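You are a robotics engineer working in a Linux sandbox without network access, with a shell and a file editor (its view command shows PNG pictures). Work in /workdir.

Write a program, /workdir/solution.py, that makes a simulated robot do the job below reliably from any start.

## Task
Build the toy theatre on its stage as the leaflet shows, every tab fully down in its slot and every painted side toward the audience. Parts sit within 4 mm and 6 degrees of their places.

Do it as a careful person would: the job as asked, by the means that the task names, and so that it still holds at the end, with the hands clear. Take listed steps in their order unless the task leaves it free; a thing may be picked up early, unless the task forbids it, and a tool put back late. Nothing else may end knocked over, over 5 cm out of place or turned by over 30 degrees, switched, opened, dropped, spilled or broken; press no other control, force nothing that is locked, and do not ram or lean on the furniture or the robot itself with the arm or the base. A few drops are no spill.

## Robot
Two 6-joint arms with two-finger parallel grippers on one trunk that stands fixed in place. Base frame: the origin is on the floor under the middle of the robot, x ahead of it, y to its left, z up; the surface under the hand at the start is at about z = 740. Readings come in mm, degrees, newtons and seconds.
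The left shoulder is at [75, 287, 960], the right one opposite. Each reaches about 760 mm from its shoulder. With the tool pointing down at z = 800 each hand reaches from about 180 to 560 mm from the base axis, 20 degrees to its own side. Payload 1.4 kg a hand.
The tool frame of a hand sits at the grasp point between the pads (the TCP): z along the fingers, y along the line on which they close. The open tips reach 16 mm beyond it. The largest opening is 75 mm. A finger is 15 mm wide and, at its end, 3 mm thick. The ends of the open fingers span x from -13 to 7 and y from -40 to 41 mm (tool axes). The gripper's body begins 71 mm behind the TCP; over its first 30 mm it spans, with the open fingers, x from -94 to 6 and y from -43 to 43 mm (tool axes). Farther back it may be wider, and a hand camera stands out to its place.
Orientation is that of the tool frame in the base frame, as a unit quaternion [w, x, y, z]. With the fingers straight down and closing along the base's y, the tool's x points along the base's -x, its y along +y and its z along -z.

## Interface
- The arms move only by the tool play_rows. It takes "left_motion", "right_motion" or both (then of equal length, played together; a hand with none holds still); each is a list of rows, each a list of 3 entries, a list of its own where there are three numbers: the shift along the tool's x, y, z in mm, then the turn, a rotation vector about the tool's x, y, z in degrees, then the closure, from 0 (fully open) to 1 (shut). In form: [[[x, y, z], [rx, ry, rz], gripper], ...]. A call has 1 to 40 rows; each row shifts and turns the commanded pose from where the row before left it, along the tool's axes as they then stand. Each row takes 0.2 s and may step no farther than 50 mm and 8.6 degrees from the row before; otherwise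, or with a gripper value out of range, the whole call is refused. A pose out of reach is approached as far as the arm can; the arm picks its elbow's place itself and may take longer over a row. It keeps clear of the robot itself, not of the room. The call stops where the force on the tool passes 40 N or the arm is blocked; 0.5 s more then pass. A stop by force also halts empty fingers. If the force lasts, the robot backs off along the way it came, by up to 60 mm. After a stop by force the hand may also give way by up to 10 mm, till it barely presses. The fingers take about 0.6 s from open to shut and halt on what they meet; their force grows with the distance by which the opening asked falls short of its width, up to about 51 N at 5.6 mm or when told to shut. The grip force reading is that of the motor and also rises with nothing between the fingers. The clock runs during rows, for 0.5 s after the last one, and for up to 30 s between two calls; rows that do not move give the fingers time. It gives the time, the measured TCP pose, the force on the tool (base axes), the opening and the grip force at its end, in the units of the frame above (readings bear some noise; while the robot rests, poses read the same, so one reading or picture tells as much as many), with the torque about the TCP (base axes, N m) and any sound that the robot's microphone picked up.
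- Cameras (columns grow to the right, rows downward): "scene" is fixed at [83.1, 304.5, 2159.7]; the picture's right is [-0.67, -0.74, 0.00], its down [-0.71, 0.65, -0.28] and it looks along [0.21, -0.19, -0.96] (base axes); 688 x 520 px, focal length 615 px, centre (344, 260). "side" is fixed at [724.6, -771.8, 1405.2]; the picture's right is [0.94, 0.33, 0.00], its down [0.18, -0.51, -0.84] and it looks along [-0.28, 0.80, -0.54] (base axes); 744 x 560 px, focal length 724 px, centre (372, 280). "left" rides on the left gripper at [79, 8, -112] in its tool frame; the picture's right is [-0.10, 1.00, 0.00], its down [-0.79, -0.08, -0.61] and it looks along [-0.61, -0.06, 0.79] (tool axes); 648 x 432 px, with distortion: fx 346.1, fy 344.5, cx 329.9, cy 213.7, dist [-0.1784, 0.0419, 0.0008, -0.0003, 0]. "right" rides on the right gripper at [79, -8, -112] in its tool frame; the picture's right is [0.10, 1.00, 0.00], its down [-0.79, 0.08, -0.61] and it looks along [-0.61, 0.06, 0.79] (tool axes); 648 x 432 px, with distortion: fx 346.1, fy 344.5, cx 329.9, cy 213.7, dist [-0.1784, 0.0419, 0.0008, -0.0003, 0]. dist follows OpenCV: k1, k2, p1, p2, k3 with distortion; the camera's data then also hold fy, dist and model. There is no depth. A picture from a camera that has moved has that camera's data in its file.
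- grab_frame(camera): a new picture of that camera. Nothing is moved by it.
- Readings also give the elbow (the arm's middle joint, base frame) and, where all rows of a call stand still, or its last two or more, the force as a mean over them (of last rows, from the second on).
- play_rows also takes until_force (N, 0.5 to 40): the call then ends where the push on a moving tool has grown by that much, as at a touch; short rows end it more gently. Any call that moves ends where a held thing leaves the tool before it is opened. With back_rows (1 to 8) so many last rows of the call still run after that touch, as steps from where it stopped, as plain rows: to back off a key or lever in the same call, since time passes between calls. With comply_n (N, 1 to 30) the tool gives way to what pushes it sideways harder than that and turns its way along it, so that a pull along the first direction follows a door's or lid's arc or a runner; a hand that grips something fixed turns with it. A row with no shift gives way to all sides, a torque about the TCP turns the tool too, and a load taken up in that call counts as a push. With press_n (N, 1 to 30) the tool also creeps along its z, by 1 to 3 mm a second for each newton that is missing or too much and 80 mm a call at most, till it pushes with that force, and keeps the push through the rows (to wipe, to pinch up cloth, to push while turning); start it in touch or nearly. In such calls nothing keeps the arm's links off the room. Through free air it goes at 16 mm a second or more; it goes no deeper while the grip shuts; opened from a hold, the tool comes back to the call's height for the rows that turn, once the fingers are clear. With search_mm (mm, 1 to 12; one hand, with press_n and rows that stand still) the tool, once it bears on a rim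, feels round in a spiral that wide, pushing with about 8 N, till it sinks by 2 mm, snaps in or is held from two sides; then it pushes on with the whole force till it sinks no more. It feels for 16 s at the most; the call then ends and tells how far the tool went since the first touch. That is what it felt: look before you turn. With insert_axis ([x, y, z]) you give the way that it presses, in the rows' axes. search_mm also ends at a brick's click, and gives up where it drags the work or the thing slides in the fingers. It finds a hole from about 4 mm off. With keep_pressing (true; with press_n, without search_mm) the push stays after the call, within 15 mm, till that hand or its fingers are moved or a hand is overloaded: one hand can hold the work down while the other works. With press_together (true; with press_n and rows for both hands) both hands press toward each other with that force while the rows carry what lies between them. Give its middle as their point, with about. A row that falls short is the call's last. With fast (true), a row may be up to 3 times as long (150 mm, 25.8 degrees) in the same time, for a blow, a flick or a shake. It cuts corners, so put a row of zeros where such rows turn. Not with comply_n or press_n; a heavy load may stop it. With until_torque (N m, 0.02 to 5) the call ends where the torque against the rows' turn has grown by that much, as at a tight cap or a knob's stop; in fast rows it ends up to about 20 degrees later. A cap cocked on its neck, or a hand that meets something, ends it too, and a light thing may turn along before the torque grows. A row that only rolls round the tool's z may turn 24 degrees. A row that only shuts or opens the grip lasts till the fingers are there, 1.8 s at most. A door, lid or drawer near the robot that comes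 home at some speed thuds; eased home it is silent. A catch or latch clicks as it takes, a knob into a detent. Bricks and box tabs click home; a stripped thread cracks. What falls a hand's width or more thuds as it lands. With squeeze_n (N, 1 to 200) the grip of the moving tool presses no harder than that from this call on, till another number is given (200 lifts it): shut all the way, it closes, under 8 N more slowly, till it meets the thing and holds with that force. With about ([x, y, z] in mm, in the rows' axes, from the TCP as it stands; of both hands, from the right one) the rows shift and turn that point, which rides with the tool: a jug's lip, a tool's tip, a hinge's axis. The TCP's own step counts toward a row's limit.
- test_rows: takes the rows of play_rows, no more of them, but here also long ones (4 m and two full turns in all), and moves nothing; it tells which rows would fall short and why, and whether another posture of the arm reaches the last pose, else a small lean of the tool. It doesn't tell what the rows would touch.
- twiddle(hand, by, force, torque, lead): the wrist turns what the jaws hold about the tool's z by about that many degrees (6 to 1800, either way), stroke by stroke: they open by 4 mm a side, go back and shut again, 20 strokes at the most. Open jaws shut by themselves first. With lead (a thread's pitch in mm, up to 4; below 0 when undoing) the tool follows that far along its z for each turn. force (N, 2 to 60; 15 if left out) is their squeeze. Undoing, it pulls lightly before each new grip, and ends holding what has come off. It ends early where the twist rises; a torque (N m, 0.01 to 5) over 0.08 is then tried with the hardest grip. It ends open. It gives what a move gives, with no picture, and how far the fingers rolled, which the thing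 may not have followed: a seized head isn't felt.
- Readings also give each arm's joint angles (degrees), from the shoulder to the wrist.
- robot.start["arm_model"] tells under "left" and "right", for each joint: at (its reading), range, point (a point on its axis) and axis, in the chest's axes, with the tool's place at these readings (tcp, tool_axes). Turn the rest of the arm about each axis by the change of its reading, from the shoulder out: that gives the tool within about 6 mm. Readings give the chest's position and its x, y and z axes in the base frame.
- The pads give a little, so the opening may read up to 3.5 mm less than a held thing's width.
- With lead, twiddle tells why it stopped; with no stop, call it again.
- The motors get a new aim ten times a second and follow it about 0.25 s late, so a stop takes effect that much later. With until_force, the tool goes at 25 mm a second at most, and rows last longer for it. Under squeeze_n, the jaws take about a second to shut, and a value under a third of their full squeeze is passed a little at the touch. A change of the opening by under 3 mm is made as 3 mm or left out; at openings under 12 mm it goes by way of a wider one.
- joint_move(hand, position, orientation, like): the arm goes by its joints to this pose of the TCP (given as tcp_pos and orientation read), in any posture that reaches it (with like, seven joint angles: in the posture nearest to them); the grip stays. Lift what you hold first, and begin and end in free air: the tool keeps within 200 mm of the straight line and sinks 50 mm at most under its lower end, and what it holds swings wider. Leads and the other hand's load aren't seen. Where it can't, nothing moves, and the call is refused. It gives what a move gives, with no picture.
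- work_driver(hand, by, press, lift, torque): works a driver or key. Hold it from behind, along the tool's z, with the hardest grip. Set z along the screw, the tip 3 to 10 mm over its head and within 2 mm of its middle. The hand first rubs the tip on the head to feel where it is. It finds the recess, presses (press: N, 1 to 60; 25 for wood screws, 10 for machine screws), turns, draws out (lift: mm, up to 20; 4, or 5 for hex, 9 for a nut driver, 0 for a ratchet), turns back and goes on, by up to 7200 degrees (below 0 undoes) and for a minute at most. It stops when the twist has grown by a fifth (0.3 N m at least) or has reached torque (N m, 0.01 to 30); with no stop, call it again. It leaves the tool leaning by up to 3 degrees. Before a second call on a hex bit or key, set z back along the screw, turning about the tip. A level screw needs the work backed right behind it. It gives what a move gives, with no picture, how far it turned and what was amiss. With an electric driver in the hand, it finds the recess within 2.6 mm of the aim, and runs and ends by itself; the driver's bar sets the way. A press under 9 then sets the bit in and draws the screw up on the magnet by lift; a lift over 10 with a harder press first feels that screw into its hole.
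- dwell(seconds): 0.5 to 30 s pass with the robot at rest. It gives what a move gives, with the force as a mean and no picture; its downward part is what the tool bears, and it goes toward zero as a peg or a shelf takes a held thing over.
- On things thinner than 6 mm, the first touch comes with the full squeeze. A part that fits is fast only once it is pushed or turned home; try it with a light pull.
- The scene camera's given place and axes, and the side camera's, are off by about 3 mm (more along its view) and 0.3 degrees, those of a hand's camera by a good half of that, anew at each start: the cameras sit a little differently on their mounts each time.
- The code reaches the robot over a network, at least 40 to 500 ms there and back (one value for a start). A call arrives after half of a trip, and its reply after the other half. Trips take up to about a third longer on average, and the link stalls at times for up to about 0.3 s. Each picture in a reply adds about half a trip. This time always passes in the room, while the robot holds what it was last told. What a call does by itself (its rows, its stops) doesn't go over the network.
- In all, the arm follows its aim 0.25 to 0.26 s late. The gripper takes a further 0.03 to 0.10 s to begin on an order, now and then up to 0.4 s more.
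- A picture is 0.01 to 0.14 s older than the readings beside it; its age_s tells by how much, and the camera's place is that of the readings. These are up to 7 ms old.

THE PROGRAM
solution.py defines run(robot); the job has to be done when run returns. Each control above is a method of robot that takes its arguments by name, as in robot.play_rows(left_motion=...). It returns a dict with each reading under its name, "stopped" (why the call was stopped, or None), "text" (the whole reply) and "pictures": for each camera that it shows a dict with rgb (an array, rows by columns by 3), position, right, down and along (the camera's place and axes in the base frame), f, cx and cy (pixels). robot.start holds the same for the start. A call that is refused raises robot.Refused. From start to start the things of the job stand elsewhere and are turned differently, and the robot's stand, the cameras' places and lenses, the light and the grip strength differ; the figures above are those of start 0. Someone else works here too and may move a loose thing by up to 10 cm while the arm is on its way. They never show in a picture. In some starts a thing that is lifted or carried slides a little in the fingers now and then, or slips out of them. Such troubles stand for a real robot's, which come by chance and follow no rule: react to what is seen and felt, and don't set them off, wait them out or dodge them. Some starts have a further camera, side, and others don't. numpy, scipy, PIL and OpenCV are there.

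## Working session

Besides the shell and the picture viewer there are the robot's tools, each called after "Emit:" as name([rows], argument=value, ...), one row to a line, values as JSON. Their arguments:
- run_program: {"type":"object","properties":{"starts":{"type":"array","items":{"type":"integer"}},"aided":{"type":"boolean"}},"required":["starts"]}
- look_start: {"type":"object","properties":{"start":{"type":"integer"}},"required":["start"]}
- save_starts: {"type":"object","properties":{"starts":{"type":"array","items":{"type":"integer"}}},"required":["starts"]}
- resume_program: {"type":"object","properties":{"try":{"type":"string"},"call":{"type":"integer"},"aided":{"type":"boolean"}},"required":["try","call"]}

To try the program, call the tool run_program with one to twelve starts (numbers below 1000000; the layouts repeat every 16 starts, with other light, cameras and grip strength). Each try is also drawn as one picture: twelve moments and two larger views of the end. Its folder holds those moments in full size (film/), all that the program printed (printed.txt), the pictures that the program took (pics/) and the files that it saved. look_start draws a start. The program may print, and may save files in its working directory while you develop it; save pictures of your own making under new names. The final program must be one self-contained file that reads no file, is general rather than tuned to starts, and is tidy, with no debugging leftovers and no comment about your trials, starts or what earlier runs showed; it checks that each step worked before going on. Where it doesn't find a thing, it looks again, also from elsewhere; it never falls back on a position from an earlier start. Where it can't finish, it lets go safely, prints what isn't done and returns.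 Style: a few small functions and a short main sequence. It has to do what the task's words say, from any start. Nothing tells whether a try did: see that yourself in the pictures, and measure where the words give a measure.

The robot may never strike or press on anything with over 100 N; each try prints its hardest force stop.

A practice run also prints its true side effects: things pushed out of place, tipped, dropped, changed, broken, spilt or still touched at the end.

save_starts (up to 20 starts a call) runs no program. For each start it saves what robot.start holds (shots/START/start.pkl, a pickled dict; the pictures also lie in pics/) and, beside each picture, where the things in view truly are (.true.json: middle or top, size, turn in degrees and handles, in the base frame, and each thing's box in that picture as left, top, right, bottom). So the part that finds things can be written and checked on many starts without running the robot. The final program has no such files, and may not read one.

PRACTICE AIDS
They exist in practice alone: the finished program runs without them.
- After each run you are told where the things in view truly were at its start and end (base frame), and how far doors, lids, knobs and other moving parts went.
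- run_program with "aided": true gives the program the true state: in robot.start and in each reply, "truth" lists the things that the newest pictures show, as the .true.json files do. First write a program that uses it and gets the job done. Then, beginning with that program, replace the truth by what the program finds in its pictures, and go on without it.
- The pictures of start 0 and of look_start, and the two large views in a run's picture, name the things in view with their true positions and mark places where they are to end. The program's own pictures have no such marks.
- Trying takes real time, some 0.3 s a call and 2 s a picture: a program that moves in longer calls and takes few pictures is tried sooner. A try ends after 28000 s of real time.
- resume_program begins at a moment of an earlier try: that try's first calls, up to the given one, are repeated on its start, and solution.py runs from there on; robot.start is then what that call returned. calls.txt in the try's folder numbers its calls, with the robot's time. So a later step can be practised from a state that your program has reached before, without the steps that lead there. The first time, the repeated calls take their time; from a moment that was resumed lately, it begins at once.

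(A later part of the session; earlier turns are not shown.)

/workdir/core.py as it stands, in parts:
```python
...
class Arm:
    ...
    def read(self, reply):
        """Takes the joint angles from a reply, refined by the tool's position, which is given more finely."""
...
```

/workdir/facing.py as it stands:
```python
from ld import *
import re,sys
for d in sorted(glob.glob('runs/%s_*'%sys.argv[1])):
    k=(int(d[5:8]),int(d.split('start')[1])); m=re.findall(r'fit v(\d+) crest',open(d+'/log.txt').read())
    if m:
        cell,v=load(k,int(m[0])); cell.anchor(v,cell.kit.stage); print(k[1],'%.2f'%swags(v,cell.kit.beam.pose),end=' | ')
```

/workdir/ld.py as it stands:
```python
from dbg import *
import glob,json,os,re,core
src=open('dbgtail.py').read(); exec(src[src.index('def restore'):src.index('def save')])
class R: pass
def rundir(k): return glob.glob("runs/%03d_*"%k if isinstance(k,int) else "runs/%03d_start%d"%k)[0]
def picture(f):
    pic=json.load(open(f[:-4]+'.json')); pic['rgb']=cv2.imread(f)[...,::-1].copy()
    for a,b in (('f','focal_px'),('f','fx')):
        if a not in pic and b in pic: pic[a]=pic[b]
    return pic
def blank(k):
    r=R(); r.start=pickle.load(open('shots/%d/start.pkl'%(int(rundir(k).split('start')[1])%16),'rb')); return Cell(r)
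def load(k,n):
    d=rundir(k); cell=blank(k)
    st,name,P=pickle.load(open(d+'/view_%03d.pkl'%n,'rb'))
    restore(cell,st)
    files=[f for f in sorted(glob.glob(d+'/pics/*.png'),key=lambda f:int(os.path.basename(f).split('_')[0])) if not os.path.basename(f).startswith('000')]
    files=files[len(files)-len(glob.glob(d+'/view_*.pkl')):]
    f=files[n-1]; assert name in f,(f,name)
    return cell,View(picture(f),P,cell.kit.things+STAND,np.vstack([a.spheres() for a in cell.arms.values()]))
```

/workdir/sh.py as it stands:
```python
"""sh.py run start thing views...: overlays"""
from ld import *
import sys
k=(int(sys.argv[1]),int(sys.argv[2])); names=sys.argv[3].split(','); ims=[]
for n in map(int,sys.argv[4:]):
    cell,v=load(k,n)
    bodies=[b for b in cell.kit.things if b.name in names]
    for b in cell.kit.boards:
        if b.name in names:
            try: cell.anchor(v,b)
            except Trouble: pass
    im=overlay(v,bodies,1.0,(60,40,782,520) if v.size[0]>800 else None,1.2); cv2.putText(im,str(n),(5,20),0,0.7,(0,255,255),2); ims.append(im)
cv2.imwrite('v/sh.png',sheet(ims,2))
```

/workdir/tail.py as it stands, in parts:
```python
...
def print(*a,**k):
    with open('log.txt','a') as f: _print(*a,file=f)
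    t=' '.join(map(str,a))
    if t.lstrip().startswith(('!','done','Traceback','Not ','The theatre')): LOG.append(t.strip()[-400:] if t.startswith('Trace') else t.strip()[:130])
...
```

Emit:
run_program(starts=[140,135,128,129,130,131,133,134,136,138,139,143])

```text
start 140: the program ran to its end; ended at 2520 s after 887 calls; force stops 0; side effects: none; picture: runs/037_start140/film.png
truly, at the start (base frame, mm): toy stage middle [530.0, 111.0, 760.0], turned -89.0 degrees; cream bridge middle [499.0, 443.0, 795.0], turned -89.0 degrees; black gondola middle [446.0, 339.0, 781.0], turned -89.0 degrees; teal wave strip middle [389.0, 433.0, 771.0], turned -89.0 degrees; red harlequin figure middle [455.0, -200.0, 791.0], turned -89.0 degrees; pink lady figure middle [455.0, -257.0, 791.0], turned -89.0 degrees; white clown figure middle [453.0, -89.0, 794.0], turned -89.0 degrees; black doctor figure middle [454.0, -145.0, 792.0], turned -89.0 degrees; orange house middle [556.0, 323.0, 822.0], turned -89.0 degrees; pink house middle [555.0, 414.0, 822.0], turned -89.0 degrees; blue backdrop middle [612.0, 394.0, 829.0], turned -89.0 degrees; left red curtain middle [618.0, -100.0, 822.0], turned -89.0 degrees; right red curtain middle [619.0, -179.0, 822.0], turned -89.0 degrees; gold mask crest middle [399.0, -173.0, 784.0], turned -89.0 degrees; striped column middle [565.0, -215.0, 829.0], turned -89.0 degrees; striped column middle [566.0, -262.0, 829.0], turned -89.0 degrees
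truly, at the end (base frame, mm): toy stage middle [500.0, 112.0, 760.0], turned -88.0 degrees; cream bridge middle [558.0, 114.0, 800.0], turned -88.0 degrees; black gondola middle [530.0, 113.0, 786.0], turned -88.0 degrees; teal wave strip middle [502.0, 112.0, 776.0], turned -88.0 degrees; red harlequin figure middle [472.0, 165.0, 796.0], turned -87.0 degrees; pink lady figure middle [473.0, 129.0, 796.0], turned -88.0 degrees; white clown figure middle [475.0, 93.0, 799.0], turned -88.0 degrees; black doctor figure middle [476.0, 56.0, 797.0], turned -88.0 degrees; orange house middle [555.0, 198.0, 827.0], turned -88.0 degrees; pink house middle [561.0, 31.0, 827.0], turned -88.0 degrees; blue backdrop middle [583.0, 116.0, 834.0], turned -88.0 degrees; left red curtain middle [439.0, 202.0, 827.0], turned -88.0 degrees; right red curtain middle [449.0, 18.0, 827.0], turned -88.0 degrees; gold mask crest middle [418.0, 108.0, 939.0], turned -88.0 degrees; striped column middle [413.0, 225.0, 834.0], turned -89.0 degrees; striped column middle [423.0, -7.0, 834.0], turned -88.0 degrees
!TROUBLE the stage is not seen where it should be t1332 c485 p108 r1599 ['watch', 'both_views', 'locate', 'find', 'find']
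!find failed v107 stage
!TROUBLE a place is out of reach t2248 c828 p175 r2622 ['attempt', 'straighten', 'stand_up', 'settle', 'need']
!TROUBLE a place is out of reach t2253 c830 p175 r2629 ['stand_up', 'leave', 'glide', 'line', 'need']
The theatre is built.
done t2520 c887 p187 r2851

start 135: the program ran to its end; ended at 2409 s after 756 calls; force stops 0; side effects: none; picture: runs/037_start135/film.png
truly, at the start (base frame, mm): toy stage middle [480.0, 154.0, 760.0], turned -90.0 degrees; cream bridge middle [453.0, 485.0, 795.0], turned -90.0 degrees; black gondola middle [399.0, 383.0, 781.0], turned -90.0 degrees; teal wave strip middle [343.0, 476.0, 771.0], turned -90.0 degrees; red harlequin figure middle [402.0, -157.0, 791.0], turned -90.0 degrees; pink lady figure middle [402.0, -213.0, 791.0], turned -90.0 degrees; white clown figure middle [402.0, -45.0, 794.0], turned -90.0 degrees; black doctor figure middle [402.0, -102.0, 792.0], turned -90.0 degrees; orange house middle [509.0, 366.0, 822.0], turned -90.0 degrees; pink house middle [509.0, 456.0, 822.0], turned -90.0 degrees; blue backdrop middle [565.0, 436.0, 829.0], turned -90.0 degrees; left red curtain middle [567.0, -58.0, 822.0], turned -90.0 degrees; right red curtain middle [567.0, -138.0, 822.0], turned -90.0 degrees; gold mask crest middle [347.0, -129.0, 784.0], turned -90.0 degrees; striped column middle [512.0, -173.0, 829.0], turned -90.0 degrees; striped column middle [513.0, -220.0, 829.0], turned -90.0 degrees
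truly, at the end (base frame, mm): toy stage middle [451.0, 152.0, 760.0], turned -88.0 degrees; cream bridge middle [509.0, 154.0, 800.0], turned -88.0 degrees; black gondola middle [481.0, 152.0, 786.0], turned -88.0 degrees; teal wave strip middle [452.0, 152.0, 776.0], turned -88.0 degrees; red harlequin figure middle [423.0, 205.0, 796.0], turned -88.0 degrees; pink lady figure middle [424.0, 169.0, 796.0], turned -88.0 degrees; white clown figure middle [425.0, 133.0, 799.0], turned -87.0 degrees; black doctor figure middle [426.0, 96.0, 797.0], turned -88.0 degrees; orange house middle [506.0, 238.0, 827.0], turned -88.0 degrees; pink house middle [512.0, 70.0, 827.0], turned -88.0 degrees; blue backdrop middle [537.0, 155.0, 834.0], turned -88.0 degrees; left red curtain middle [394.0, 242.0, 827.0], turned -88.0 degrees; right red curtain middle [400.0, 59.0, 827.0], turned -88.0 degrees; gold mask crest middle [369.0, 148.0, 939.0], turned -88.0 degrees; striped column middle [365.0, 265.0, 834.0], turned -87.0 degrees; striped column middle [373.0, 33.0, 834.0], turned -88.0 degrees
!look again left curtain t1380 c455 p110 r1603
!look again clown t1844 c585 p145 r2119
!press clown t1880 c589 p146 r2141
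The theatre is built.
done t2408 c756 p175 r2612

start 128: the program ran to its end; ended at 1603 s after 600 calls; force stops 0; side effects: none; picture: runs/037_start128/film.png
truly, at the start (base frame, mm): toy stage middle [485.0, 40.0, 760.0], turned -90.0 degrees; cream bridge middle [460.0, 372.0, 795.0], turned -90.0 degrees; black gondola middle [405.0, 270.0, 781.0], turned -90.0 degrees; teal wave strip middle [350.0, 364.0, 771.0], turned -90.0 degrees; red harlequin figure middle [405.0, -270.0, 791.0], turned -90.0 degrees; pink lady figure middle [405.0, -326.0, 791.0], turned -90.0 degrees; white clown figure middle [405.0, -158.0, 794.0], turned -90.0 degrees; black doctor figure middle [405.0, -215.0, 792.0], turned -90.0 degrees; orange house middle [515.0, 252.0, 822.0], turned -90.0 degrees; pink house middle [515.0, 342.0, 822.0], turned -90.0 degrees; blue backdrop middle [572.0, 322.0, 829.0], turned -90.0 degrees; left red curtain middle [570.0, -172.0, 822.0], turned -90.0 degrees; right red curtain middle [570.0, -252.0, 822.0], turned -90.0 degrees; gold mask crest middle [350.0, -242.0, 784.0], turned -90.0 degrees; striped column middle [515.0, -287.0, 829.0], turned -90.0 degrees; striped column middle [515.0, -334.0, 829.0], turned -90.0 degrees
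truly, at the end (base frame, mm): toy stage middle [450.0, 37.0, 760.0], turned -90.0 degrees; cream bridge middle [508.0, 37.0, 800.0], turned -90.0 degrees; black gondola middle [480.0, 37.0, 786.0], turned -90.0 degrees; teal wave strip middle [452.0, 37.0, 776.0], turned -90.0 degrees; red harlequin figure middle [424.0, 91.0, 796.0], turned -90.0 degrees; pink lady figure middle [424.0, 55.0, 796.0], turned -90.0 degrees; white clown figure middle [424.0, 19.0, 799.0], turned -90.0 degrees; black doctor figure middle [424.0, -17.0, 797.0], turned -91.0 degrees; orange house middle [509.0, 121.0, 827.0], turned -90.0 degrees; pink house middle [508.0, -47.0, 827.0], turned -90.0 degrees; blue backdrop middle [536.0, 37.0, 834.0], turned -90.0 degrees; left red curtain middle [569.0, -171.0, 822.0], turned -90.0 degrees; right red curtain middle [569.0, -250.0, 822.0], turned -90.0 degrees; gold mask crest middle [352.0, -241.0, 784.0], turned -90.0 degrees; striped column middle [518.0, -286.0, 829.0], turned -89.0 degrees; striped column middle [518.0, -332.0, 829.0], turned -90.0 degrees
!TROUBLE the fingers have missed it t608 c208 p46 r650 ['attempt', 'pull_near', 'park_beam', 'pick', 'grasp']
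!TROUBLE a place is out of reach t1064 c372 p83 r1177 ['set_part', 'carry', 'insert', 'settle', 'need']
!TROUBLE a place is out of reach t1381 c473 p111 r1570 ['set_part', 'carry', 'insert', 'settle', 'need']
!TROUBLE a place is out of reach t1395 c477 p112 r1599 ['set_part', 'carry', 'insert', 'travel', 'need']
!TROUBLE the left rack is not seen where it should be t1545 c573 p124 r1758 ['attempt', 'push_back', 'locate', 'find', 'find']
!find failed v124 left rack
Not in place: beam, backdrop, left curtain, right curtain, crest, left column, right column
done t1603 c600 p128 r1803

start 129: the program ran to its end; ended at 1846 s after 544 calls; force stops 0; side effects: none; picture: runs/037_start129/film.png
truly, at the start (base frame, mm): toy stage middle [388.0, 21.0, 760.0], turned -91.0 degrees; cream bridge middle [371.0, 354.0, 795.0], turned -91.0 degrees; black gondola middle [314.0, 253.0, 781.0], turned -91.0 degrees; teal wave strip middle [261.0, 348.0, 771.0], turned -91.0 degrees; red harlequin figure middle [300.0, -287.0, 791.0], turned -91.0 degrees; pink lady figure middle [298.0, -343.0, 791.0], turned -91.0 degrees; white clown figure middle [302.0, -175.0, 794.0], turned -91.0 degrees; black doctor figure middle [301.0, -231.0, 792.0], turned -91.0 degrees; orange house middle [423.0, 232.0, 822.0], turned -91.0 degrees; pink house middle [425.0, 322.0, 822.0], turned -91.0 degrees; blue backdrop middle [482.0, 301.0, 829.0], turned -91.0 degrees; left red curtain middle [467.0, -193.0, 822.0], turned -91.0 degrees; right red curtain middle [465.0, -273.0, 822.0], turned -91.0 degrees; gold mask crest middle [245.0, -257.0, 784.0], turned -91.0 degrees; striped column middle [409.0, -307.0, 829.0], turned -91.0 degrees; striped column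 middle [408.0, -354.0, 829.0], turned -91.0 degrees
truly, at the end (base frame, mm): toy stage middle [388.0, 21.0, 760.0], turned -92.0 degrees; cream bridge middle [446.0, 19.0, 800.0], turned -91.0 degrees; black gondola middle [418.0, 19.0, 786.0], turned -91.0 degrees; teal wave strip middle [390.0, 21.0, 776.0], turned -91.0 degrees; red harlequin figure middle [363.0, 76.0, 796.0], turned -92.0 degrees; pink lady figure middle [362.0, 39.0, 796.0], turned -92.0 degrees; white clown figure middle [361.0, 3.0, 799.0], turned -92.0 degrees; black doctor figure middle [360.0, -33.0, 797.0], turned -91.0 degrees; orange house middle [444.0, 103.0, 827.0], turned -92.0 degrees; pink house middle [447.0, -65.0, 827.0], turned -92.0 degrees; blue backdrop middle [472.0, 19.0, 834.0], turned -92.0 degrees; left red curtain middle [336.0, 115.0, 827.0], turned -91.0 degrees; right red curtain middle [335.0, -70.0, 827.0], turned -92.0 degrees; gold mask crest middle [306.0, 23.0, 939.0], turned -92.0 degrees; striped column middle [309.0, 139.0, 834.0], turned -91.0 degrees; striped column middle [302.0, -93.0, 834.0], turned -92.0 degrees
The theatre is built.
done t1846 c544 p157 r2200

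start 130: the program ran to its end; ended at 2508 s after 828 calls; force stops 0; side effects: none; picture: runs/037_start130/film.png
truly, at the start (base frame, mm): toy stage middle [490.0, -4.0, 760.0], turned -90.0 degrees; cream bridge middle [466.0, 328.0, 795.0], turned -90.0 degrees; black gondola middle [411.0, 225.0, 781.0], turned -90.0 degrees; teal wave strip middle [356.0, 320.0, 771.0], turned -90.0 degrees; red harlequin figure middle [410.0, -314.0, 791.0], turned -90.0 degrees; pink lady figure middle [409.0, -370.0, 791.0], turned -90.0 degrees; white clown figure middle [410.0, -203.0, 794.0], turned -90.0 degrees; black doctor figure middle [410.0, -259.0, 792.0], turned -90.0 degrees; orange house middle [521.0, 208.0, 822.0], turned -90.0 degrees; pink house middle [521.0, 298.0, 822.0], turned -90.0 degrees; blue backdrop middle [577.0, 278.0, 829.0], turned -90.0 degrees; left red curtain middle [575.0, -216.0, 822.0], turned -90.0 degrees; right red curtain middle [575.0, -296.0, 822.0], turned -90.0 degrees; gold mask crest middle [355.0, -286.0, 784.0], turned -90.0 degrees; striped column middle [519.0, -331.0, 829.0], turned -90.0 degrees; striped column middle [519.0, -378.0, 829.0], turned -90.0 degrees
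truly, at the end (base frame, mm): toy stage middle [456.0, -3.0, 760.0], turned -90.0 degrees; cream bridge middle [514.0, -3.0, 800.0], turned -90.0 degrees; black gondola middle [486.0, -3.0, 786.0], turned -90.0 degrees; teal wave strip middle [457.0, -3.0, 776.0], turned -90.0 degrees; red harlequin figure middle [430.0, 52.0, 796.0], turned -90.0 degrees; pink lady figure middle [430.0, 15.0, 796.0], turned -90.0 degrees; white clown figure middle [430.0, -21.0, 799.0], turned -90.0 degrees; black doctor figure middle [429.0, -57.0, 797.0], turned -90.0 degrees; orange house middle [517.0, 81.0, 827.0], turned -90.0 degrees; pink house middle [513.0, -87.0, 827.0], turned -90.0 degrees; blue backdrop middle [538.0, -3.0, 834.0], turned -90.0 degrees; left red curtain middle [402.0, 90.0, 827.0], turned -90.0 degrees; right red curtain middle [402.0, -94.0, 827.0], turned -90.0 degrees; gold mask crest middle [373.0, -1.0, 939.0], turned -90.0 degrees; striped column middle [374.0, 114.0, 834.0], turned -88.0 degrees; striped column middle [374.0, -118.0, 834.0], turned -89.0 degrees
The theatre is built.
done t2508 c828 p198 r2765

start 131: the program ran to its end; ended at 1795 s after 537 calls; force stops 0; side effects: none; picture: runs/037_start131/film.png
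truly, at the start (base frame, mm): toy stage middle [392.0, 112.0, 760.0], turned -89.0 degrees; cream bridge middle [363.0, 444.0, 795.0], turned -89.0 degrees; black gondola middle [309.0, 341.0, 781.0], turned -89.0 degrees; teal wave strip middle [253.0, 435.0, 771.0], turned -89.0 degrees; red harlequin figure middle [315.0, -198.0, 791.0], turned -89.0 degrees; pink lady figure middle [315.0, -255.0, 791.0], turned -89.0 degrees; white clown figure middle [314.0, -87.0, 794.0], turned -89.0 degrees; black doctor figure middle [314.0, -143.0, 792.0], turned -89.0 degrees; orange house middle [419.0, 325.0, 822.0], turned -89.0 degrees; pink house middle [419.0, 415.0, 822.0], turned -89.0 degrees; blue backdrop middle [476.0, 395.0, 829.0], turned -89.0 degrees; left red curtain middle [479.0, -99.0, 822.0], turned -89.0 degrees; right red curtain middle [480.0, -178.0, 822.0], turned -89.0 degrees; gold mask crest middle [259.0, -171.0, 784.0], turned -89.0 degrees; striped column middle [425.0, -214.0, 829.0], turned -89.0 degrees; striped column middle [425.0, -261.0, 829.0], turned -89.0 degrees
truly, at the end (base frame, mm): toy stage middle [392.0, 112.0, 760.0], turned -89.0 degrees; cream bridge middle [450.0, 113.0, 800.0], turned -89.0 degrees; black gondola middle [422.0, 112.0, 786.0], turned -89.0 degrees; teal wave strip middle [394.0, 113.0, 776.0], turned -89.0 degrees; red harlequin figure middle [365.0, 166.0, 796.0], turned -89.0 degrees; pink lady figure middle [365.0, 130.0, 796.0], turned -90.0 degrees; white clown figure middle [366.0, 93.0, 799.0], turned -89.0 degrees; black doctor figure middle [366.0, 58.0, 797.0], turned -90.0 degrees; orange house middle [449.0, 197.0, 827.0], turned -89.0 degrees; pink house middle [454.0, 29.0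, 827.0], turned -89.0 degrees; blue backdrop middle [478.0, 113.0, 834.0], turned -89.0 degrees; left red curtain middle [337.0, 204.0, 827.0], turned -89.0 degrees; right red curtain middle [339.0, 20.0, 827.0], turned -89.0 degrees; gold mask crest middle [310.0, 112.0, 939.0], turned -89.0 degrees; striped column middle [309.0, 227.0, 834.0], turned -90.0 degrees; striped column middle [311.0, -5.0, 834.0], turned -90.0 degrees
The theatre is built.
done t1794 c537 p156 r2114

start 133: the program ran to its end; ended at 1949 s after 566 calls; force stops 0; side effects: none; picture: runs/037_start133/film.png
truly, at the start (base frame, mm): toy stage middle [446.0, -85.0, 760.0], turned -90.0 degrees; cream bridge middle [421.0, 247.0, 795.0], turned -90.0 degrees; black gondola middle [366.0, 145.0, 781.0], turned -90.0 degrees; teal wave strip middle [311.0, 239.0, 771.0], turned -90.0 degrees; red harlequin figure middle [365.0, -395.0, 791.0], turned -90.0 degrees; pink lady figure middle [365.0, -451.0, 791.0], turned -90.0 degrees; white clown figure middle [366.0, -283.0, 794.0], turned -90.0 degrees; black doctor figure middle [365.0, -339.0, 792.0], turned -90.0 degrees; orange house middle [476.0, 127.0, 822.0], turned -90.0 degrees; pink house middle [476.0, 217.0, 822.0], turned -90.0 degrees; blue backdrop middle [533.0, 197.0, 829.0], turned -90.0 degrees; left red curtain middle [531.0, -297.0, 822.0], turned -90.0 degrees; right red curtain middle [530.0, -376.0, 822.0], turned -90.0 degrees; gold mask crest middle [310.0, -366.0, 784.0], turned -90.0 degrees; striped column middle [475.0, -412.0, 829.0], turned -90.0 degrees; striped column middle [475.0, -459.0, 829.0], turned -90.0 degrees
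truly, at the end (base frame, mm): toy stage middle [446.0, -85.0, 760.0], turned -90.0 degrees; cream bridge middle [504.0, -85.0, 800.0], turned -90.0 degrees; black gondola middle [476.0, -85.0, 786.0], turned -90.0 degrees; teal wave strip middle [448.0, -85.0, 776.0], turned -90.0 degrees; red harlequin figure middle [420.0, -31.0, 796.0], turned -90.0 degrees; pink lady figure middle [420.0, -67.0, 796.0], turned -90.0 degrees; white clown figure middle [420.0, -103.0, 799.0], turned -90.0 degrees; black doctor figure middle [420.0, -139.0, 797.0], turned -90.0 degrees; orange house middle [504.0, -1.0, 827.0], turned -90.0 degrees; pink house middle [504.0, -169.0, 827.0], turned -90.0 degrees; blue backdrop middle [532.0, -85.0, 834.0], turned -90.0 degrees; left red curtain middle [392.0, 7.0, 827.0], turned -90.0 degrees; right red curtain middle [392.0, -177.0, 827.0], turned -90.0 degrees; gold mask crest middle [365.0, -85.0, 939.0], turned -90.0 degrees; striped column middle [364.0, 31.0, 834.0], turned -89.0 degrees; striped column middle [364.0, -201.0, 834.0], turned -90.0 degrees
!look again left curtain t1228 c391 p116 r1479
Not in place: beam
done t1949 c566 p162 r2246

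start 134: the program ran to its end; ended at 1757 s after 570 calls; force stops 0; side effects: none; picture: runs/037_start134/film.png
truly, at the start (base frame, mm): toy stage middle [429.0, 57.0, 760.0], turned -90.0 degrees; cream bridge middle [406.0, 389.0, 795.0], turned -90.0 degrees; black gondola middle [351.0, 287.0, 781.0], turned -90.0 degrees; teal wave strip middle [296.0, 381.0, 771.0], turned -90.0 degrees; red harlequin figure middle [347.0, -253.0, 791.0], turned -90.0 degrees; pink lady figure middle [347.0, -309.0, 791.0], turned -90.0 degrees; white clown figure middle [348.0, -141.0, 794.0], turned -90.0 degrees; black doctor figure middle [348.0, -198.0, 792.0], turned -90.0 degrees; orange house middle [461.0, 268.0, 822.0], turned -90.0 degrees; pink house middle [461.0, 358.0, 822.0], turned -90.0 degrees; blue backdrop middle [518.0, 338.0, 829.0], turned -90.0 degrees; left red curtain middle [513.0, -156.0, 822.0], turned -90.0 degrees; right red curtain middle [512.0, -236.0, 822.0], turned -90.0 degrees; gold mask crest middle [292.0, -225.0, 784.0], turned -90.0 degrees; striped column middle [457.0, -271.0, 829.0], turned -90.0 degrees; striped column middle [457.0, -318.0, 829.0], turned -90.0 degrees
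truly, at the end (base frame, mm): toy stage middle [429.0, 57.0, 760.0], turned -90.0 degrees; cream bridge middle [487.0, 57.0, 800.0], turned -90.0 degrees; black gondola middle [459.0, 56.0, 786.0], turned -91.0 degrees; teal wave strip middle [431.0, 56.0, 776.0], turned -91.0 degrees; red harlequin figure middle [404.0, 111.0, 796.0], turned -90.0 degrees; pink lady figure middle [403.0, 74.0, 796.0], turned -90.0 degrees; white clown figure middle [403.0, 38.0, 799.0], turned -90.0 degrees; black doctor figure middle [403.0, 2.0, 797.0], turned -90.0 degrees; orange house middle [488.0, 140.0, 827.0], turned -91.0 degrees; pink house middle [487.0, -28.0, 827.0], turned -90.0 degrees; blue backdrop middle [515.0, 56.0, 834.0], turned -90.0 degrees; left red curtain middle [376.0, 149.0, 827.0], turned -91.0 degrees; right red curtain middle [375.0, -35.0, 827.0], turned -90.0 degrees; gold mask crest middle [348.0, 58.0, 939.0], turned -90.0 degrees; striped column middle [348.0, 173.0, 834.0], turned -90.0 degrees; striped column middle [347.0, -59.0, 834.0], turned -90.0 degrees
The theatre is built.
done t1757 c570 p150 r2117

start 136: the program ran to its end; ended at 1312 s after 464 calls; force stops 0; side effects: none; picture: runs/037_start136/film.png
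truly, at the start (base frame, mm): toy stage middle [484.0, 132.0, 760.0], turned -90.0 degrees; cream bridge middle [460.0, 464.0, 795.0], turned -90.0 degrees; black gondola middle [405.0, 361.0, 781.0], turned -90.0 degrees; teal wave strip middle [350.0, 456.0, 771.0], turned -90.0 degrees; red harlequin figure middle [404.0, -178.0, 791.0], turned -90.0 degrees; pink lady figure middle [404.0, -235.0, 791.0], turned -90.0 degrees; white clown figure middle [404.0, -67.0, 794.0], turned -90.0 degrees; black doctor figure middle [404.0, -123.0, 792.0], turned -90.0 degrees; orange house middle [515.0, 344.0, 822.0], turned -90.0 degrees; pink house middle [515.0, 434.0, 822.0], turned -90.0 degrees; blue backdrop middle [572.0, 414.0, 829.0], turned -90.0 degrees; left red curtain middle [569.0, -80.0, 822.0], turned -90.0 degrees; right red curtain middle [569.0, -160.0, 822.0], turned -90.0 degrees; gold mask crest middle [349.0, -150.0, 784.0], turned -90.0 degrees; striped column middle [514.0, -195.0, 829.0], turned -90.0 degrees; striped column middle [514.0, -242.0, 829.0], turned -90.0 degrees
truly, at the end (base frame, mm): toy stage middle [450.0, 134.0, 760.0], turned -90.0 degrees; cream bridge middle [507.0, 134.0, 800.0], turned -90.0 degrees; black gondola middle [479.0, 133.0, 786.0], turned -90.0 degrees; teal wave strip middle [451.0, 134.0, 776.0], turned -90.0 degrees; red harlequin figure middle [424.0, 189.0, 796.0], turned -90.0 degrees; pink lady figure middle [423.0, 152.0, 796.0], turned -90.0 degrees; white clown figure middle [423.0, 116.0, 799.0], turned -90.0 degrees; black doctor figure middle [424.0, 80.0, 797.0], turned -90.0 degrees; orange house middle [508.0, 218.0, 827.0], turned -90.0 degrees; pink house middle [507.0, 50.0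, 827.0], turned -90.0 degrees; blue backdrop middle [665.0, 371.0, 764.0], turned -99.0 degrees; left red curtain middle [558.0, -79.0, 822.0], turned -90.0 degrees; right red curtain middle [565.0, -159.0, 822.0], turned -90.0 degrees; gold mask crest middle [341.0, -149.0, 784.0], turned -90.0 degrees; striped column middle [507.0, -194.0, 829.0], turned -90.0 degrees; striped column middle [506.0, -241.0, 829.0], turned -90.0 degrees
!stopped c407 play_rows stopped in row 7 (left hand): the held thing left the tool; the commanded pose is now the measured one
!TROUBLE stopped in row 7 (left hand): the held thing left the tool; the commanded pose is now the measured one t1180 c407 p94 r13
!look again backdrop t1194 c411 p95 r1351
!TROUBLE no grip reaches both its place and its goal t1210 c414 p96 r1368 ['run', 'build', 'attempt', 'set_part', 'carry']
!TROUBLE no grip reaches both its place and its goal t1224 c417 p97 r1381 ['run', 'build', 'attempt', 'set_part', 'carry']
!TROUBLE no grip reaches both its place and its goal t1224 c418 p98 r1385 ['run', 'build', 'attempt', 'set_part', 'carry']
Not in place: beam, backdrop, left curtain, right curtain, crest, left column, right column
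done t1312 c464 p103 r1448

start 138: the program ran to its end; ended at 2597 s after 896 calls; force stops 0; side effects: none; picture: runs/037_start138/film.png
truly, at the start (base frame, mm): toy stage middle [523.0, 52.0, 760.0], turned -90.0 degrees; cream bridge middle [496.0, 384.0, 795.0], turned -90.0 degrees; black gondola middle [441.0, 281.0, 781.0], turned -90.0 degrees; teal wave strip middle [386.0, 374.0, 771.0], turned -90.0 degrees; red harlequin figure middle [446.0, -259.0, 791.0], turned -90.0 degrees; pink lady figure middle [446.0, -315.0, 791.0], turned -90.0 degrees; white clown figure middle [445.0, -147.0, 794.0], turned -90.0 degrees; black doctor figure middle [446.0, -204.0, 792.0], turned -90.0 degrees; orange house middle [552.0, 264.0, 822.0], turned -90.0 degrees; pink house middle [551.0, 354.0, 822.0], turned -90.0 degrees; blue backdrop middle [608.0, 335.0, 829.0], turned -90.0 degrees; left red curtain middle [610.0, -159.0, 822.0], turned -90.0 degrees; right red curtain middle [611.0, -239.0, 822.0], turned -90.0 degrees; gold mask crest middle [391.0, -231.0, 784.0], turned -90.0 degrees; striped column middle [556.0, -275.0, 829.0], turned -90.0 degrees; striped column middle [557.0, -322.0, 829.0], turned -90.0 degrees
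truly, at the end (base frame, mm): toy stage middle [482.0, 49.0, 760.0], turned -90.0 degrees; cream bridge middle [540.0, 50.0, 800.0], turned -90.0 degrees; black gondola middle [512.0, 49.0, 786.0], turned -90.0 degrees; teal wave strip middle [484.0, 48.0, 776.0], turned -90.0 degrees; red harlequin figure middle [456.0, 103.0, 796.0], turned -89.0 degrees; pink lady figure middle [456.0, 66.0, 796.0], turned -89.0 degrees; white clown figure middle [457.0, 30.0, 799.0], turned -90.0 degrees; black doctor figure middle [457.0, -6.0, 797.0], turned -90.0 degrees; orange house middle [537.0, 133.0, 827.0], turned -90.0 degrees; pink house middle [541.0, -35.0, 827.0], turned -90.0 degrees; blue backdrop middle [566.0, 49.0, 834.0], turned -90.0 degrees; left red curtain middle [428.0, 141.0, 827.0], turned -90.0 degrees; right red curtain middle [429.0, -43.0, 827.0], turned -90.0 degrees; gold mask crest middle [401.0, 49.0, 939.0], turned -90.0 degrees; striped column middle [400.0, 165.0, 834.0], turned -89.0 degrees; striped column middle [402.0, -67.0, 834.0], turned -90.0 degrees
!look again clown t962 c350 p73 r1136
!look again backdrop t1344 c474 p108 r1593
!TROUBLE the stage is not back in its place t2180 c742 p168 r2534 ['run', 'main', 'run', 'attempt', 'push_back']
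The theatre is built.
done t2596 c896 p188 r2862

start 139: the program ran to its end; ended at 1910 s after 646 calls; force stops 0; side effects: none; picture: runs/037_start139/film.png
truly, at the start (base frame, mm): toy stage middle [439.0, 112.0, 760.0], turned -90.0 degrees; cream bridge middle [415.0, 444.0, 795.0], turned -90.0 degrees; black gondola middle [359.0, 342.0, 781.0], turned -90.0 degrees; teal wave strip middle [305.0, 436.0, 771.0], turned -90.0 degrees; red harlequin figure middle [357.0, -198.0, 791.0], turned -90.0 degrees; pink lady figure middle [357.0, -254.0, 791.0], turned -90.0 degrees; white clown figure middle [358.0, -86.0, 794.0], turned -90.0 degrees; black doctor figure middle [358.0, -143.0, 792.0], turned -90.0 degrees; orange house middle [469.0, 324.0, 822.0], turned -90.0 degrees; pink house middle [470.0, 414.0, 822.0], turned -90.0 degrees; blue backdrop middle [526.0, 394.0, 829.0], turned -90.0 degrees; left red curtain middle [523.0, -101.0, 822.0], turned -90.0 degrees; right red curtain middle [523.0, -180.0, 822.0], turned -90.0 degrees; gold mask crest middle [303.0, -170.0, 784.0], turned -90.0 degrees; striped column middle [467.0, -215.0, 829.0], turned -90.0 degrees; striped column middle [467.0, -262.0, 829.0], turned -90.0 degrees
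truly, at the end (base frame, mm): toy stage middle [439.0, 112.0, 760.0], turned -90.0 degrees; cream bridge middle [497.0, 112.0, 800.0], turned -90.0 degrees; black gondola middle [469.0, 111.0, 786.0], turned -90.0 degrees; teal wave strip middle [441.0, 112.0, 776.0], turned -90.0 degrees; red harlequin figure middle [413.0, 166.0, 796.0], turned -90.0 degrees; pink lady figure middle [413.0, 130.0, 796.0], turned -90.0 degrees; white clown figure middle [413.0, 94.0, 799.0], turned -90.0 degrees; black doctor figure middle [412.0, 58.0, 797.0], turned -90.0 degrees; orange house middle [501.0, 195.0, 827.0], turned -90.0 degrees; pink house middle [497.0, 28.0, 827.0], turned -90.0 degrees; blue backdrop middle [525.0, 111.0, 834.0], turned -90.0 degrees; left red curtain middle [389.0, 205.0, 827.0], turned -90.0 degrees; right red curtain middle [385.0, 21.0, 827.0], turned -90.0 degrees; gold mask crest middle [357.0, 113.0, 939.0], turned -90.0 degrees; striped column middle [357.0, 228.0, 834.0], turned -92.0 degrees; striped column middle [356.0, -3.0, 834.0], turned -93.0 degrees
!TROUBLE it does not go into its place t1230 c449 p122 r1483 ['build', 'attempt', 'set_part', 'carry', 'insert']
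!TROUBLE the backdrop is not seen where it should be t1575 c553 p152 r1911 ['review', 'jolted', 'measure', 'find', 'find']
!find failed v152 backdrop
The theatre is built.
done t1909 c646 p174 r2241

start 143: the program ran to its end; ended at 1984 s after 551 calls; force stops 0; side effects: none; picture: runs/037_start143/film.png
truly, at the start (base frame, mm): toy stage middle [377.0, 71.0, 760.0], turned -89.0 degrees; cream bridge middle [345.0, 402.0, 795.0], turned -89.0 degrees; black gondola middle [292.0, 299.0, 781.0], turned -89.0 degrees; teal wave strip middle [236.0, 392.0, 771.0], turned -89.0 degrees; red harlequin figure middle [303.0, -241.0, 791.0], turned -89.0 degrees; pink lady figure middle [304.0, -297.0, 791.0], turned -89.0 degrees; white clown figure middle [301.0, -129.0, 794.0], turned -89.0 degrees; black doctor figure middle [302.0, -185.0, 792.0], turned -89.0 degrees; orange house middle [403.0, 283.0, 822.0], turned -89.0 degrees; pink house middle [401.0, 373.0, 822.0], turned -89.0 degrees; blue backdrop middle [458.0, 354.0, 829.0], turned -89.0 degrees; left red curtain middle [466.0, -140.0, 822.0], turned -89.0 degrees; right red curtain middle [468.0, -219.0, 822.0], turned -89.0 degrees; gold mask crest middle [247.0, -214.0, 784.0], turned -89.0 degrees; striped column middle [413.0, -256.0, 829.0], turned -89.0 degrees; striped column middle [414.0, -303.0, 829.0], turned -89.0 degrees
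truly, at the end (base frame, mm): toy stage middle [377.0, 71.0, 760.0], turned -89.0 degrees; cream bridge middle [435.0, 72.0, 800.0], turned -89.0 degrees; black gondola middle [407.0, 71.0, 786.0], turned -89.0 degrees; teal wave strip middle [379.0, 70.0, 776.0], turned -89.0 degrees; red harlequin figure middle [350.0, 124.0, 796.0], turned -89.0 degrees; pink lady figure middle [350.0, 88.0, 796.0], turned -89.0 degrees; white clown figure middle [351.0, 52.0, 799.0], turned -89.0 degrees; black doctor figure middle [352.0, 16.0, 797.0], turned -89.0 degrees; orange house middle [433.0, 155.0, 827.0], turned -89.0 degrees; pink house middle [440.0, -12.0, 827.0], turned -89.0 degrees; blue backdrop middle [463.0, 72.0, 834.0], turned -89.0 degrees; left red curtain middle [321.0, 162.0, 827.0], turned -89.0 degrees; right red curtain middle [325.0, -22.0, 827.0], turned -89.0 degrees; gold mask crest middle [295.0, 69.0, 939.0], turned -89.0 degrees; striped column middle [293.0, 185.0, 834.0], turned -89.0 degrees; striped column middle [297.0, -47.0, 834.0], turned -90.0 degrees
!TROUBLE the hand does not come to lie over it t1510 c434 p125 r1711 ['set_part', 'carry', 'pick', 'grasp', 'approach']
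!TROUBLE the beam is not seen where it should be t1564 c445 p128 r1757 ['inspect_beam', 'read_beam', 'locate', 'find', 'find']
!find failed v128 beam
The theatre is built.
done t1984 c551 p157 r2218
```

```bash
cd /workdir; python3 facing.py 037; echo; sed -n '/== backdrop/,$p' runs/037_start128/log.txt | cut -c1-150 | head -150
```

```text
129 0.98 | 130 0.99 | 131 0.92 | 133 0.85 | 134 0.99 | 135 0.96 | 138 0.86 | 139 0.97 | 140 0.89 | 143 0.98 | 
== backdrop t1318 c458 p108 r1499
   pick backdrop t1318 c458 p108 r1501 left cost 6.4 pinch(-15,126) z=(0.00,-0.34,-0.94) open 29
       loc v109 left rack n219 0.72 at[-69.3   0.2   0.8   0.2   0.2   0.6]
       grip 0 2.2
   insert t1338 c464 p109 r1515 stage [86.  0.  0.]
       post 0.58
       loc v110 stage n222 0.90 at[-44.5  -6.6   2.1  -0.1  -0.3   0.3]
       loc v111 stage n102 0.87 at[-45.7  -2.7  -1.7   0.2   0.2   0.4]
     fit v111 backdrop n225 0.95 mv[  0.4  -2.9 -11.2  -0.   -0.3   0. ]
   !TROUBLE a place is out of reach t1381 c473 p111 r1570 ['set_part', 'carry', 'insert', 'settle', 'need']
set_part backdrop: a place is out of reach
       grip 0 2.2
       loc v112 stage n187 0.94 at[-44.8  -3.6   0.1  -0.    0.    0.4]
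       loc v112 left rack n225 0.95 at[-66.7  -0.4  -0.   -0.    0.    0.3]
       loc v112 right rack n235 0.84 at[-29.3  -1.    0.4  -0.   -0.1   0.8]
       spot [-96. 272.  -5.   0.  -0.   0.]
== backdrop t1395 c477 p112 r1599
   insert t1395 c477 p112 r1599 stage [86.  0.  0.]
   !TROUBLE a place is out of reach t1395 c477 p112 r1599 ['set_part', 'carry', 'insert', 'travel', 'need']
set_part backdrop: a place is out of reach
       grip 0 2.2
       loc v113 stage n187 0.94 at[-44.8  -3.6   0.1  -0.    0.    0.4]
       loc v113 left rack n222 0.94 at[-66.7  -0.3  -0.   -0.   -0.    0.3]
       loc v113 right rack n233 0.76 at[-29.3  -0.8   1.2  -0.   -0.    0.7]
       spot [-96. 312.  -5.   0.  -0.  -3.]
== backdrop t1398 c479 p113 r1608
   insert t1398 c479 p113 r1608 stage [86.  0.  0.]
   !TROUBLE a place is out of reach t1398 c479 p113 r1608 ['set_part', 'carry', 'insert', 'travel', 'need']
set_part backdrop: a place is out of reach
       grip 0 2.2
       loc v114 stage n186 0.93 at[-44.8  -3.6   0.1  -0.    0.    0.4]
       loc v114 left rack n226 0.94 at[-66.7  -0.3  -0.   -0.   -0.    0.3]
       loc v114 right rack n251 0.78 at[-28.6  -2.4  -4.4  -0.1  -0.1   0.9]
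       spot [-92. 296.  -5.   0.  -0.  -6.]
== backdrop t1402 c481 p114 r1618
   insert t1402 c481 p114 r1618 stage [86.  0.  0.]
   !TROUBLE a place is out of reach t1402 c481 p114 r1618 ['set_part', 'carry', 'insert', 'travel', 'need']
set_part backdrop: a place is out of reach
   insert t1402 c481 p114 r1618 stage [86.  0.  0.]
   !TROUBLE a place is out of reach t1402 c481 p114 r1618 ['free_hands', 'put_away', 'insert', 'travel', 'need']
       grip 15.0 15.2
== push stage t1406 c482 p114 r1622
       loc v115 stage n94 0.79 at[-45.8  -5.7   1.4  -0.1  -0.1   0.3]
       shove 25 t1452 c499 p115 r1662 [ 9.5  2.6 -3.4]
       loc v116 stage n98 0.76 at[-43.6  -6.3   1.3  -0.2  -0.1   0.3]
       loc v117 stage n80 0.74 at[-43.7  -6.    2.1  -0.1  -0.2   0.2]
       shove 24 t1468 c514 p117 r1680 [ 7.4  2.8 -4.3]
       loc v118 stage n105 0.80 at[-43.6  -6.5   1.8  -0.2  -0.2   0.3]
       loc v119 stage n89 0.80 at[-43.5  -5.6   1.8  -0.2  -0.2   0.2]
       shove 24 t1484 c529 p119 r1700 [14.2  3.5 -4. ]
       loc v120 stage n94 0.79 at[-35.5  -5.6   2.   -0.2  -0.2  -0.2]
== push left rack t1485 c531 p120 r1704
       loc v121 left rack n152 0.76 at[-68.8  -0.8  -1.8   0.3   0.4   0.4]
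       shove 59 t1523 c554 p121 r1733 [53.2 -0.3  1.3]
       loc v122 left rack n137 0.66 at[-22.    0.7  -1.4   0.4   0.4   0.7]
       loc v123 left rack n144 0.62 at[-21.2   0.9  -2.1   0.3   0.1   0.8]
       shove 31 t1544 c571 p123 r1754 [27.3  0.6  1.3]
   !TROUBLE the left rack is not seen where it should be t1545 c573 p124 r1758 ['attempt', 'push_back', 'locate', 'find', 'find']
   !find failed v124 left rack
push_back left rack: the left rack is not seen where it should be
       loc v125 stage n232 0.95 at[-34.7  -2.8   0.2  -0.   -0.   -0.1]
       loc v125 left rack n304 0.88 at[ 1.4  1.8  0.2  0.  -0.   0.5]
       loc v125 right rack n234 0.76 at[-29.8  -0.3   3.    0.   -0.    0.7]
       spot [-20.  280.   -4.8   0.   -0.   -3. ]
== push left rack t1557 c576 p125 r1766
== push right rack t1557 c576 p125 r1766
       loc v126 right rack n133 0.86 at[-31.4   0.3   0.6  -0.3   0.1   1. ]
       shove 41 t1588 c595 p126 r1788 [37.1  0.3  1.3]
       loc v127 right rack n140 0.87 at[ 0.3  1.3  0.7 -0.3  0.   0.3]
       loc v128 stage n233 0.96 at[-34.7  -2.8   0.2  -0.    0.   -0.1]
       loc v128 left rack n311 0.99 at[ 1.5  1.9  0.1  0.  -0.   0.5]
       loc v128 right rack n228 0.88 at[ 2.   0.8  1.2 -0.  -0.   0.3]
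       spot [-20.  280.   -4.9   0.   -0.   -3. ]
Not in place: beam, backdrop, left curtain, right curtain, crest, left column, right column
done t1603 c600 p128 r1803
```

```bash
cd /workdir; sed -n '/== backdrop/,$p' runs/037_start136/log.txt | cut -c1-150 | head -40; sed -n '400,412p' runs/037_start136/calls.txt; ls runs/037_start136/pics | sed -n '92,104p'
```

```text
== backdrop t1146 c398 p93 r1307
   pick backdrop t1146 c398 p93 r1308 left cost 7.5 pinch(-90,126) z=(0.00,-0.34,-0.94) open 29
       loc v94 left rack n196 0.72 at[-44.4  -0.2   3.4   0.5  -0.4   0.2]
       grip 0 2.2
   insert t1163 c404 p94 r1319 stage [86.  0.  0.]
   !stopped c407 play_rows stopped in row 7 (left hand): the held thing left the tool; the commanded pose is now the measured one
   !TROUBLE stopped in row 7 (left hand): the held thing left the tool; the commanded pose is now the measured one t1180 c407 p94 r1337 ['set_part', '
set_part backdrop: stopped in row 7 (left hand): the held thing left the tool; the commanded pose is now the measured one
       grip 0 0.0
       loc v95 stage n250 0.94 at[-34.8   2.6  -0.   -0.    0.   -0.1]
       loc v95 left rack n162 0.94 at[-44.4  -1.4   0.1   0.    0.   -0. ]
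       loc v95 right rack n221 0.80 at[-23.6  -0.5  -2.9  -0.   -0.    0.2]
       spot [-60.  280.   -4.9   0.   -0.    0. ]
== backdrop t1194 c411 p95 r1351
   !look again backdrop t1194 c411 p95 r1351
       post 0.80
       loc v96 left rack n100 0.74 at[-46.4   2.2  -0.3   0.5   0.5  -0.4]
     fit v96 backdrop n212 0.57 mv[-0.1  4.1 11.6  0.1  3.3  0. ]
   !TROUBLE no grip reaches both its place and its goal t1210 c414 p96 r1368 ['run', 'build', 'attempt', 'set_part', 'carry']
set_part backdrop: no grip reaches both its place and its goal
       loc v97 stage n251 0.94 at[-34.8   2.6   0.   -0.    0.   -0.1]
       loc v97 left rack n168 0.96 at[-44.4  -1.4   0.1   0.    0.   -0. ]
       loc v97 right rack n229 0.79 at[-23.1  -1.3  -4.8  -0.   -0.    0.2]
       spot [-60.  280.   -4.9   0.   -0.    0. ]
== backdrop t1224 c417 p97 r1381
   !TROUBLE no grip reaches both its place and its goal t1224 c417 p97 r1381 ['run', 'build', 'attempt', 'set_part', 'carry']
set_part backdrop: no grip reaches both its place and its goal
       loc v98 stage n250 0.94 at[-34.8   2.6  -0.   -0.    0.   -0.1]
       loc v98 left rack n168 0.96 at[-44.4  -1.4   0.1   0.    0.   -0. ]
       loc v98 right rack n238 0.83 at[-23.7  -0.4  -2.8  -0.   -0.    0.2]
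       spot [-60.  280.   -4.9   0.   -0.    0. ]
== backdrop t1224 c418 p98 r1385
   !TROUBLE no grip reaches both its place and its goal t1224 c418 p98 r1385 ['run', 'build', 'attempt', 'set_part', 'carry']
set_part backdrop: no grip reaches both its place and its goal
== push stage t1224 c418 p98 r1385
== push left rack t1224 c418 p98 r1385
       loc v99 left rack n119 0.73 at[-46.6  -1.1  -0.6   0.8   0.7  -0.1]
       shove 53 t1257 c440 p99 r1409 [46.1 -2.  -1.4]
       loc v100 left rack n129 0.65 at[-4.2  3.5  0.1  0.7  0.5 -1.1]
== push right rack t1259 c442 p100 r1412
400 1155.7 s grab_frame
401 1157.7 s play_rows
402 1159.7 s play_rows
403 1161.1 s play_rows
404 1163.0 s play_rows
405 1172.0 s play_rows
406 1177.6 s play_rows
407 1179.7 s play_rows
408 1180.9 s play_rows
409 1189.7 s play_rows
410 1193.7 s play_rows
411 1193.9 s grab_frame
412 1207.2 s play_rows
213_right.png
219_left.json
219_left.png
234_left.json
234_left.png
259_scene.json
259_scene.png
262_left.json
262_left.png
264_left.json
264_left.png
275_left.json
275_left.png
```

```bash
cd /workdir; python3 sh.py 37 136 backdrop 94 95 96 97; cat > t93.py <<'E'
from ld import *
import re
# grips of the backdrop and how far it slid, all runs
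for d in sorted(glob.glob('runs/0[23]*_start*')):
    try: L=open(d+'/log.txt').read()
    except: continue
    for m in re.finditer(r'pick backdrop.*?(left|right) cost ([\d.]+) (pinch\S+ z=\S+).*?\n(.*?)(?:released|\Z)',L,re.S):
        f=re.findall(r'fit v\d+ backdrop n\d+ [\d.]+ mv\[(.*)\]',m[4])
        print(d[5:],m[1][0],m[3],f[0] if f else None)
E
python3 t93.py
```

```text
021_start21 l pinch(30,126) z=(0.00,-0.77,-0.64) None
022_start32 l pinch(-15,126) z=(-0.00,-0.34,-0.94) None
022_start33 l pinch(0,126) z=(0.00,-0.34,-0.94) None
022_start35 l pinch(-0,126) z=(0.00,-0.34,-0.94) None
022_start36 l pinch(-0,126) z=(-0.00,-0.50,-0.87) None
022_start37 l pinch(15,126) z=(-0.00,-0.87,-0.50) None
022_start39 l pinch(-75,126) z=(-0.00,-0.17,-0.98) None
022_start42 l pinch(0,126) z=(-0.00,-0.34,-0.94) None
022_start44 l pinch(-60,126) z=(-0.00,-0.34,-0.94) None
026_start50 r pinch(-92,90) z=(0.00,0.87,-0.50)  0.1  3.9  0.9  0.2  0.1 -0.1
026_start52 l pinch(0,126) z=(0.00,-0.50,-0.87)  0.6 -2.4 -1.   0.4 -0.2 -0.1
026_start54 l pinch(92,90) z=(0.00,0.00,-1.00)  0.5 -0.4 -2.6  0.5  0.1  0.1
026_start55 l pinch(92,90) z=(-0.00,0.34,-0.94)  0.3 -1.  -3.5  0.4 -0.2  0.1
026_start56 l pinch(92,90) z=(0.00,-0.00,-1.00) -0.  -2.7 -1.6 -0.3 -0.  -0. 
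026_start59 l pinch(92,90) z=(0.00,-0.00,-1.00)  0.3 -1.3 -2.5  0.3 -0.   0. 
026_start60 l pinch(-75,126) z=(-0.00,-0.34,-0.94)  0.6 -1.2 -3.  -0.4 -0.2 -0.3
026_start63 l pinch(0,126) z=(0.00,-0.34,-0.94)  0.7 -3.  -0.8  0.4 -0.1  0.2
033_start101 l pinch(92,90) z=(0.00,-0.64,-0.77) -0.1 -1.8 -0.2  0.2 -0.2  0. 
033_start106 l pinch(-15,126) z=(0.00,-0.34,-0.94)  0.  -3.3 -0.9  1.  -0.2 -0.1
033_start108 l pinch(-60,126) z=(-0.00,-0.34,-0.94)  0.6 -2.3 -3.  -0.2 -0.2 -0.2
033_start109 l pinch(0,126) z=(0.00,-0.34,-0.94) -0.1 -3.1 -3.8  0.3 -0.1 -0.1
033_start110 l pinch(15,126) z=(0.00,-0.34,-0.94) -0.4 -1.9 -0.7 -0.3  0.2  0.1
033_start96 l pinch(-15,126) z=(0.00,-0.34,-0.94) -0.1 -1.4 -1.5  0.5  0.  -0. 
033_start98 l pinch(15,126) z=(-0.00,-0.50,-0.87) -0.3 -2.9 -0.6  0.6  0.  -0.1
034_start116 l pinch(-0,126) z=(-0.00,-0.50,-0.87) -0.  -2.6 -0.1  0.6 -0.2 -0.1
034_start117 l pinch(30,126) z=(-0.00,-0.77,-0.64)   0.9 -10.4  -2.6   1.   -0.4   0.2
034_start119 l pinch(-90,126) z=(0.00,-0.34,-0.94)  0.9 -1.7 -7.   0.2 -0.4 -0.2
034_start121 l pinch(15,126) z=(-0.00,-0.50,-0.87) -0.4 -0.9 -0.7 -0.   0.2 -0.1
034_start122 l pinch(-15,126) z=(-0.00,-0.34,-0.94)  0.  -3.  -0.1  0.1 -0.1  0.1
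034_start125 l pinch(0,126) z=(0.00,-0.34,-0.94) -0.3 -2.5  1.1  0.6 -0.1 -0.1
034_start126 l pinch(15,126) z=(0.00,-0.34,-0.94) -0.8 -1.6 -3.3 -0.3  0.2  0.2
037_start128 l pinch(-15,126) z=(0.00,-0.34,-0.94)   0.4  -2.9 -11.2  -0.   -0.3   0. 
037_start129 l pinch(0,126) z=(0.00,-0.34,-0.94) -0.6 -4.6 -8.6  0.2  0.1 -0.1
037_start130 l pinch(15,126) z=(0.00,-0.50,-0.87) -0.2 -1.8 -0.6 -0.2 -0.  -0.1
037_start131 l pinch(-0,126) z=(0.00,-0.34,-0.94)  0.1 -1.9 -0.6  0.3  0.1 -0. 
037_start133 l pinch(92,90) z=(0.00,-0.64,-0.77)  0.4  0.1 -1.1  0.1 -0.2  0. 
037_start134 l pinch(-0,126) z=(-0.00,-0.34,-0.94)  0.1 -1.9 -0.7 -0.   0.1  0.1
037_start135 l pinch(-75,126) z=(-0.00,-0.34,-0.94)  0.5 -2.4 -5.3  0.5 -0.2  0.1
037_start136 l pinch(-90,126) z=(0.00,-0.34,-0.94) -0.1  4.1 11.6  0.1  3.3  0. 
037_start138 l pinch(-15,126) z=(0.00,-0.34,-0.94)  3.3 -0.3 -0.7  1.  -1.5  0. 
037_start139 l pinch(-75,126) z=(0.00,-0.34,-0.94)  0.7 -2.  -0.7 -0.  -0.  -0.2
037_start140 l pinch(-45,126) z=(-0.00,-0.17,-0.98)  0.2 -2.  -1.4  0.2 -0.1  0.3
037_start143 l pinch(0,126) z=(-0.00,-0.34,-0.94) -0.2 -1.7 -0.7  0.3 -0.1  0. 
```

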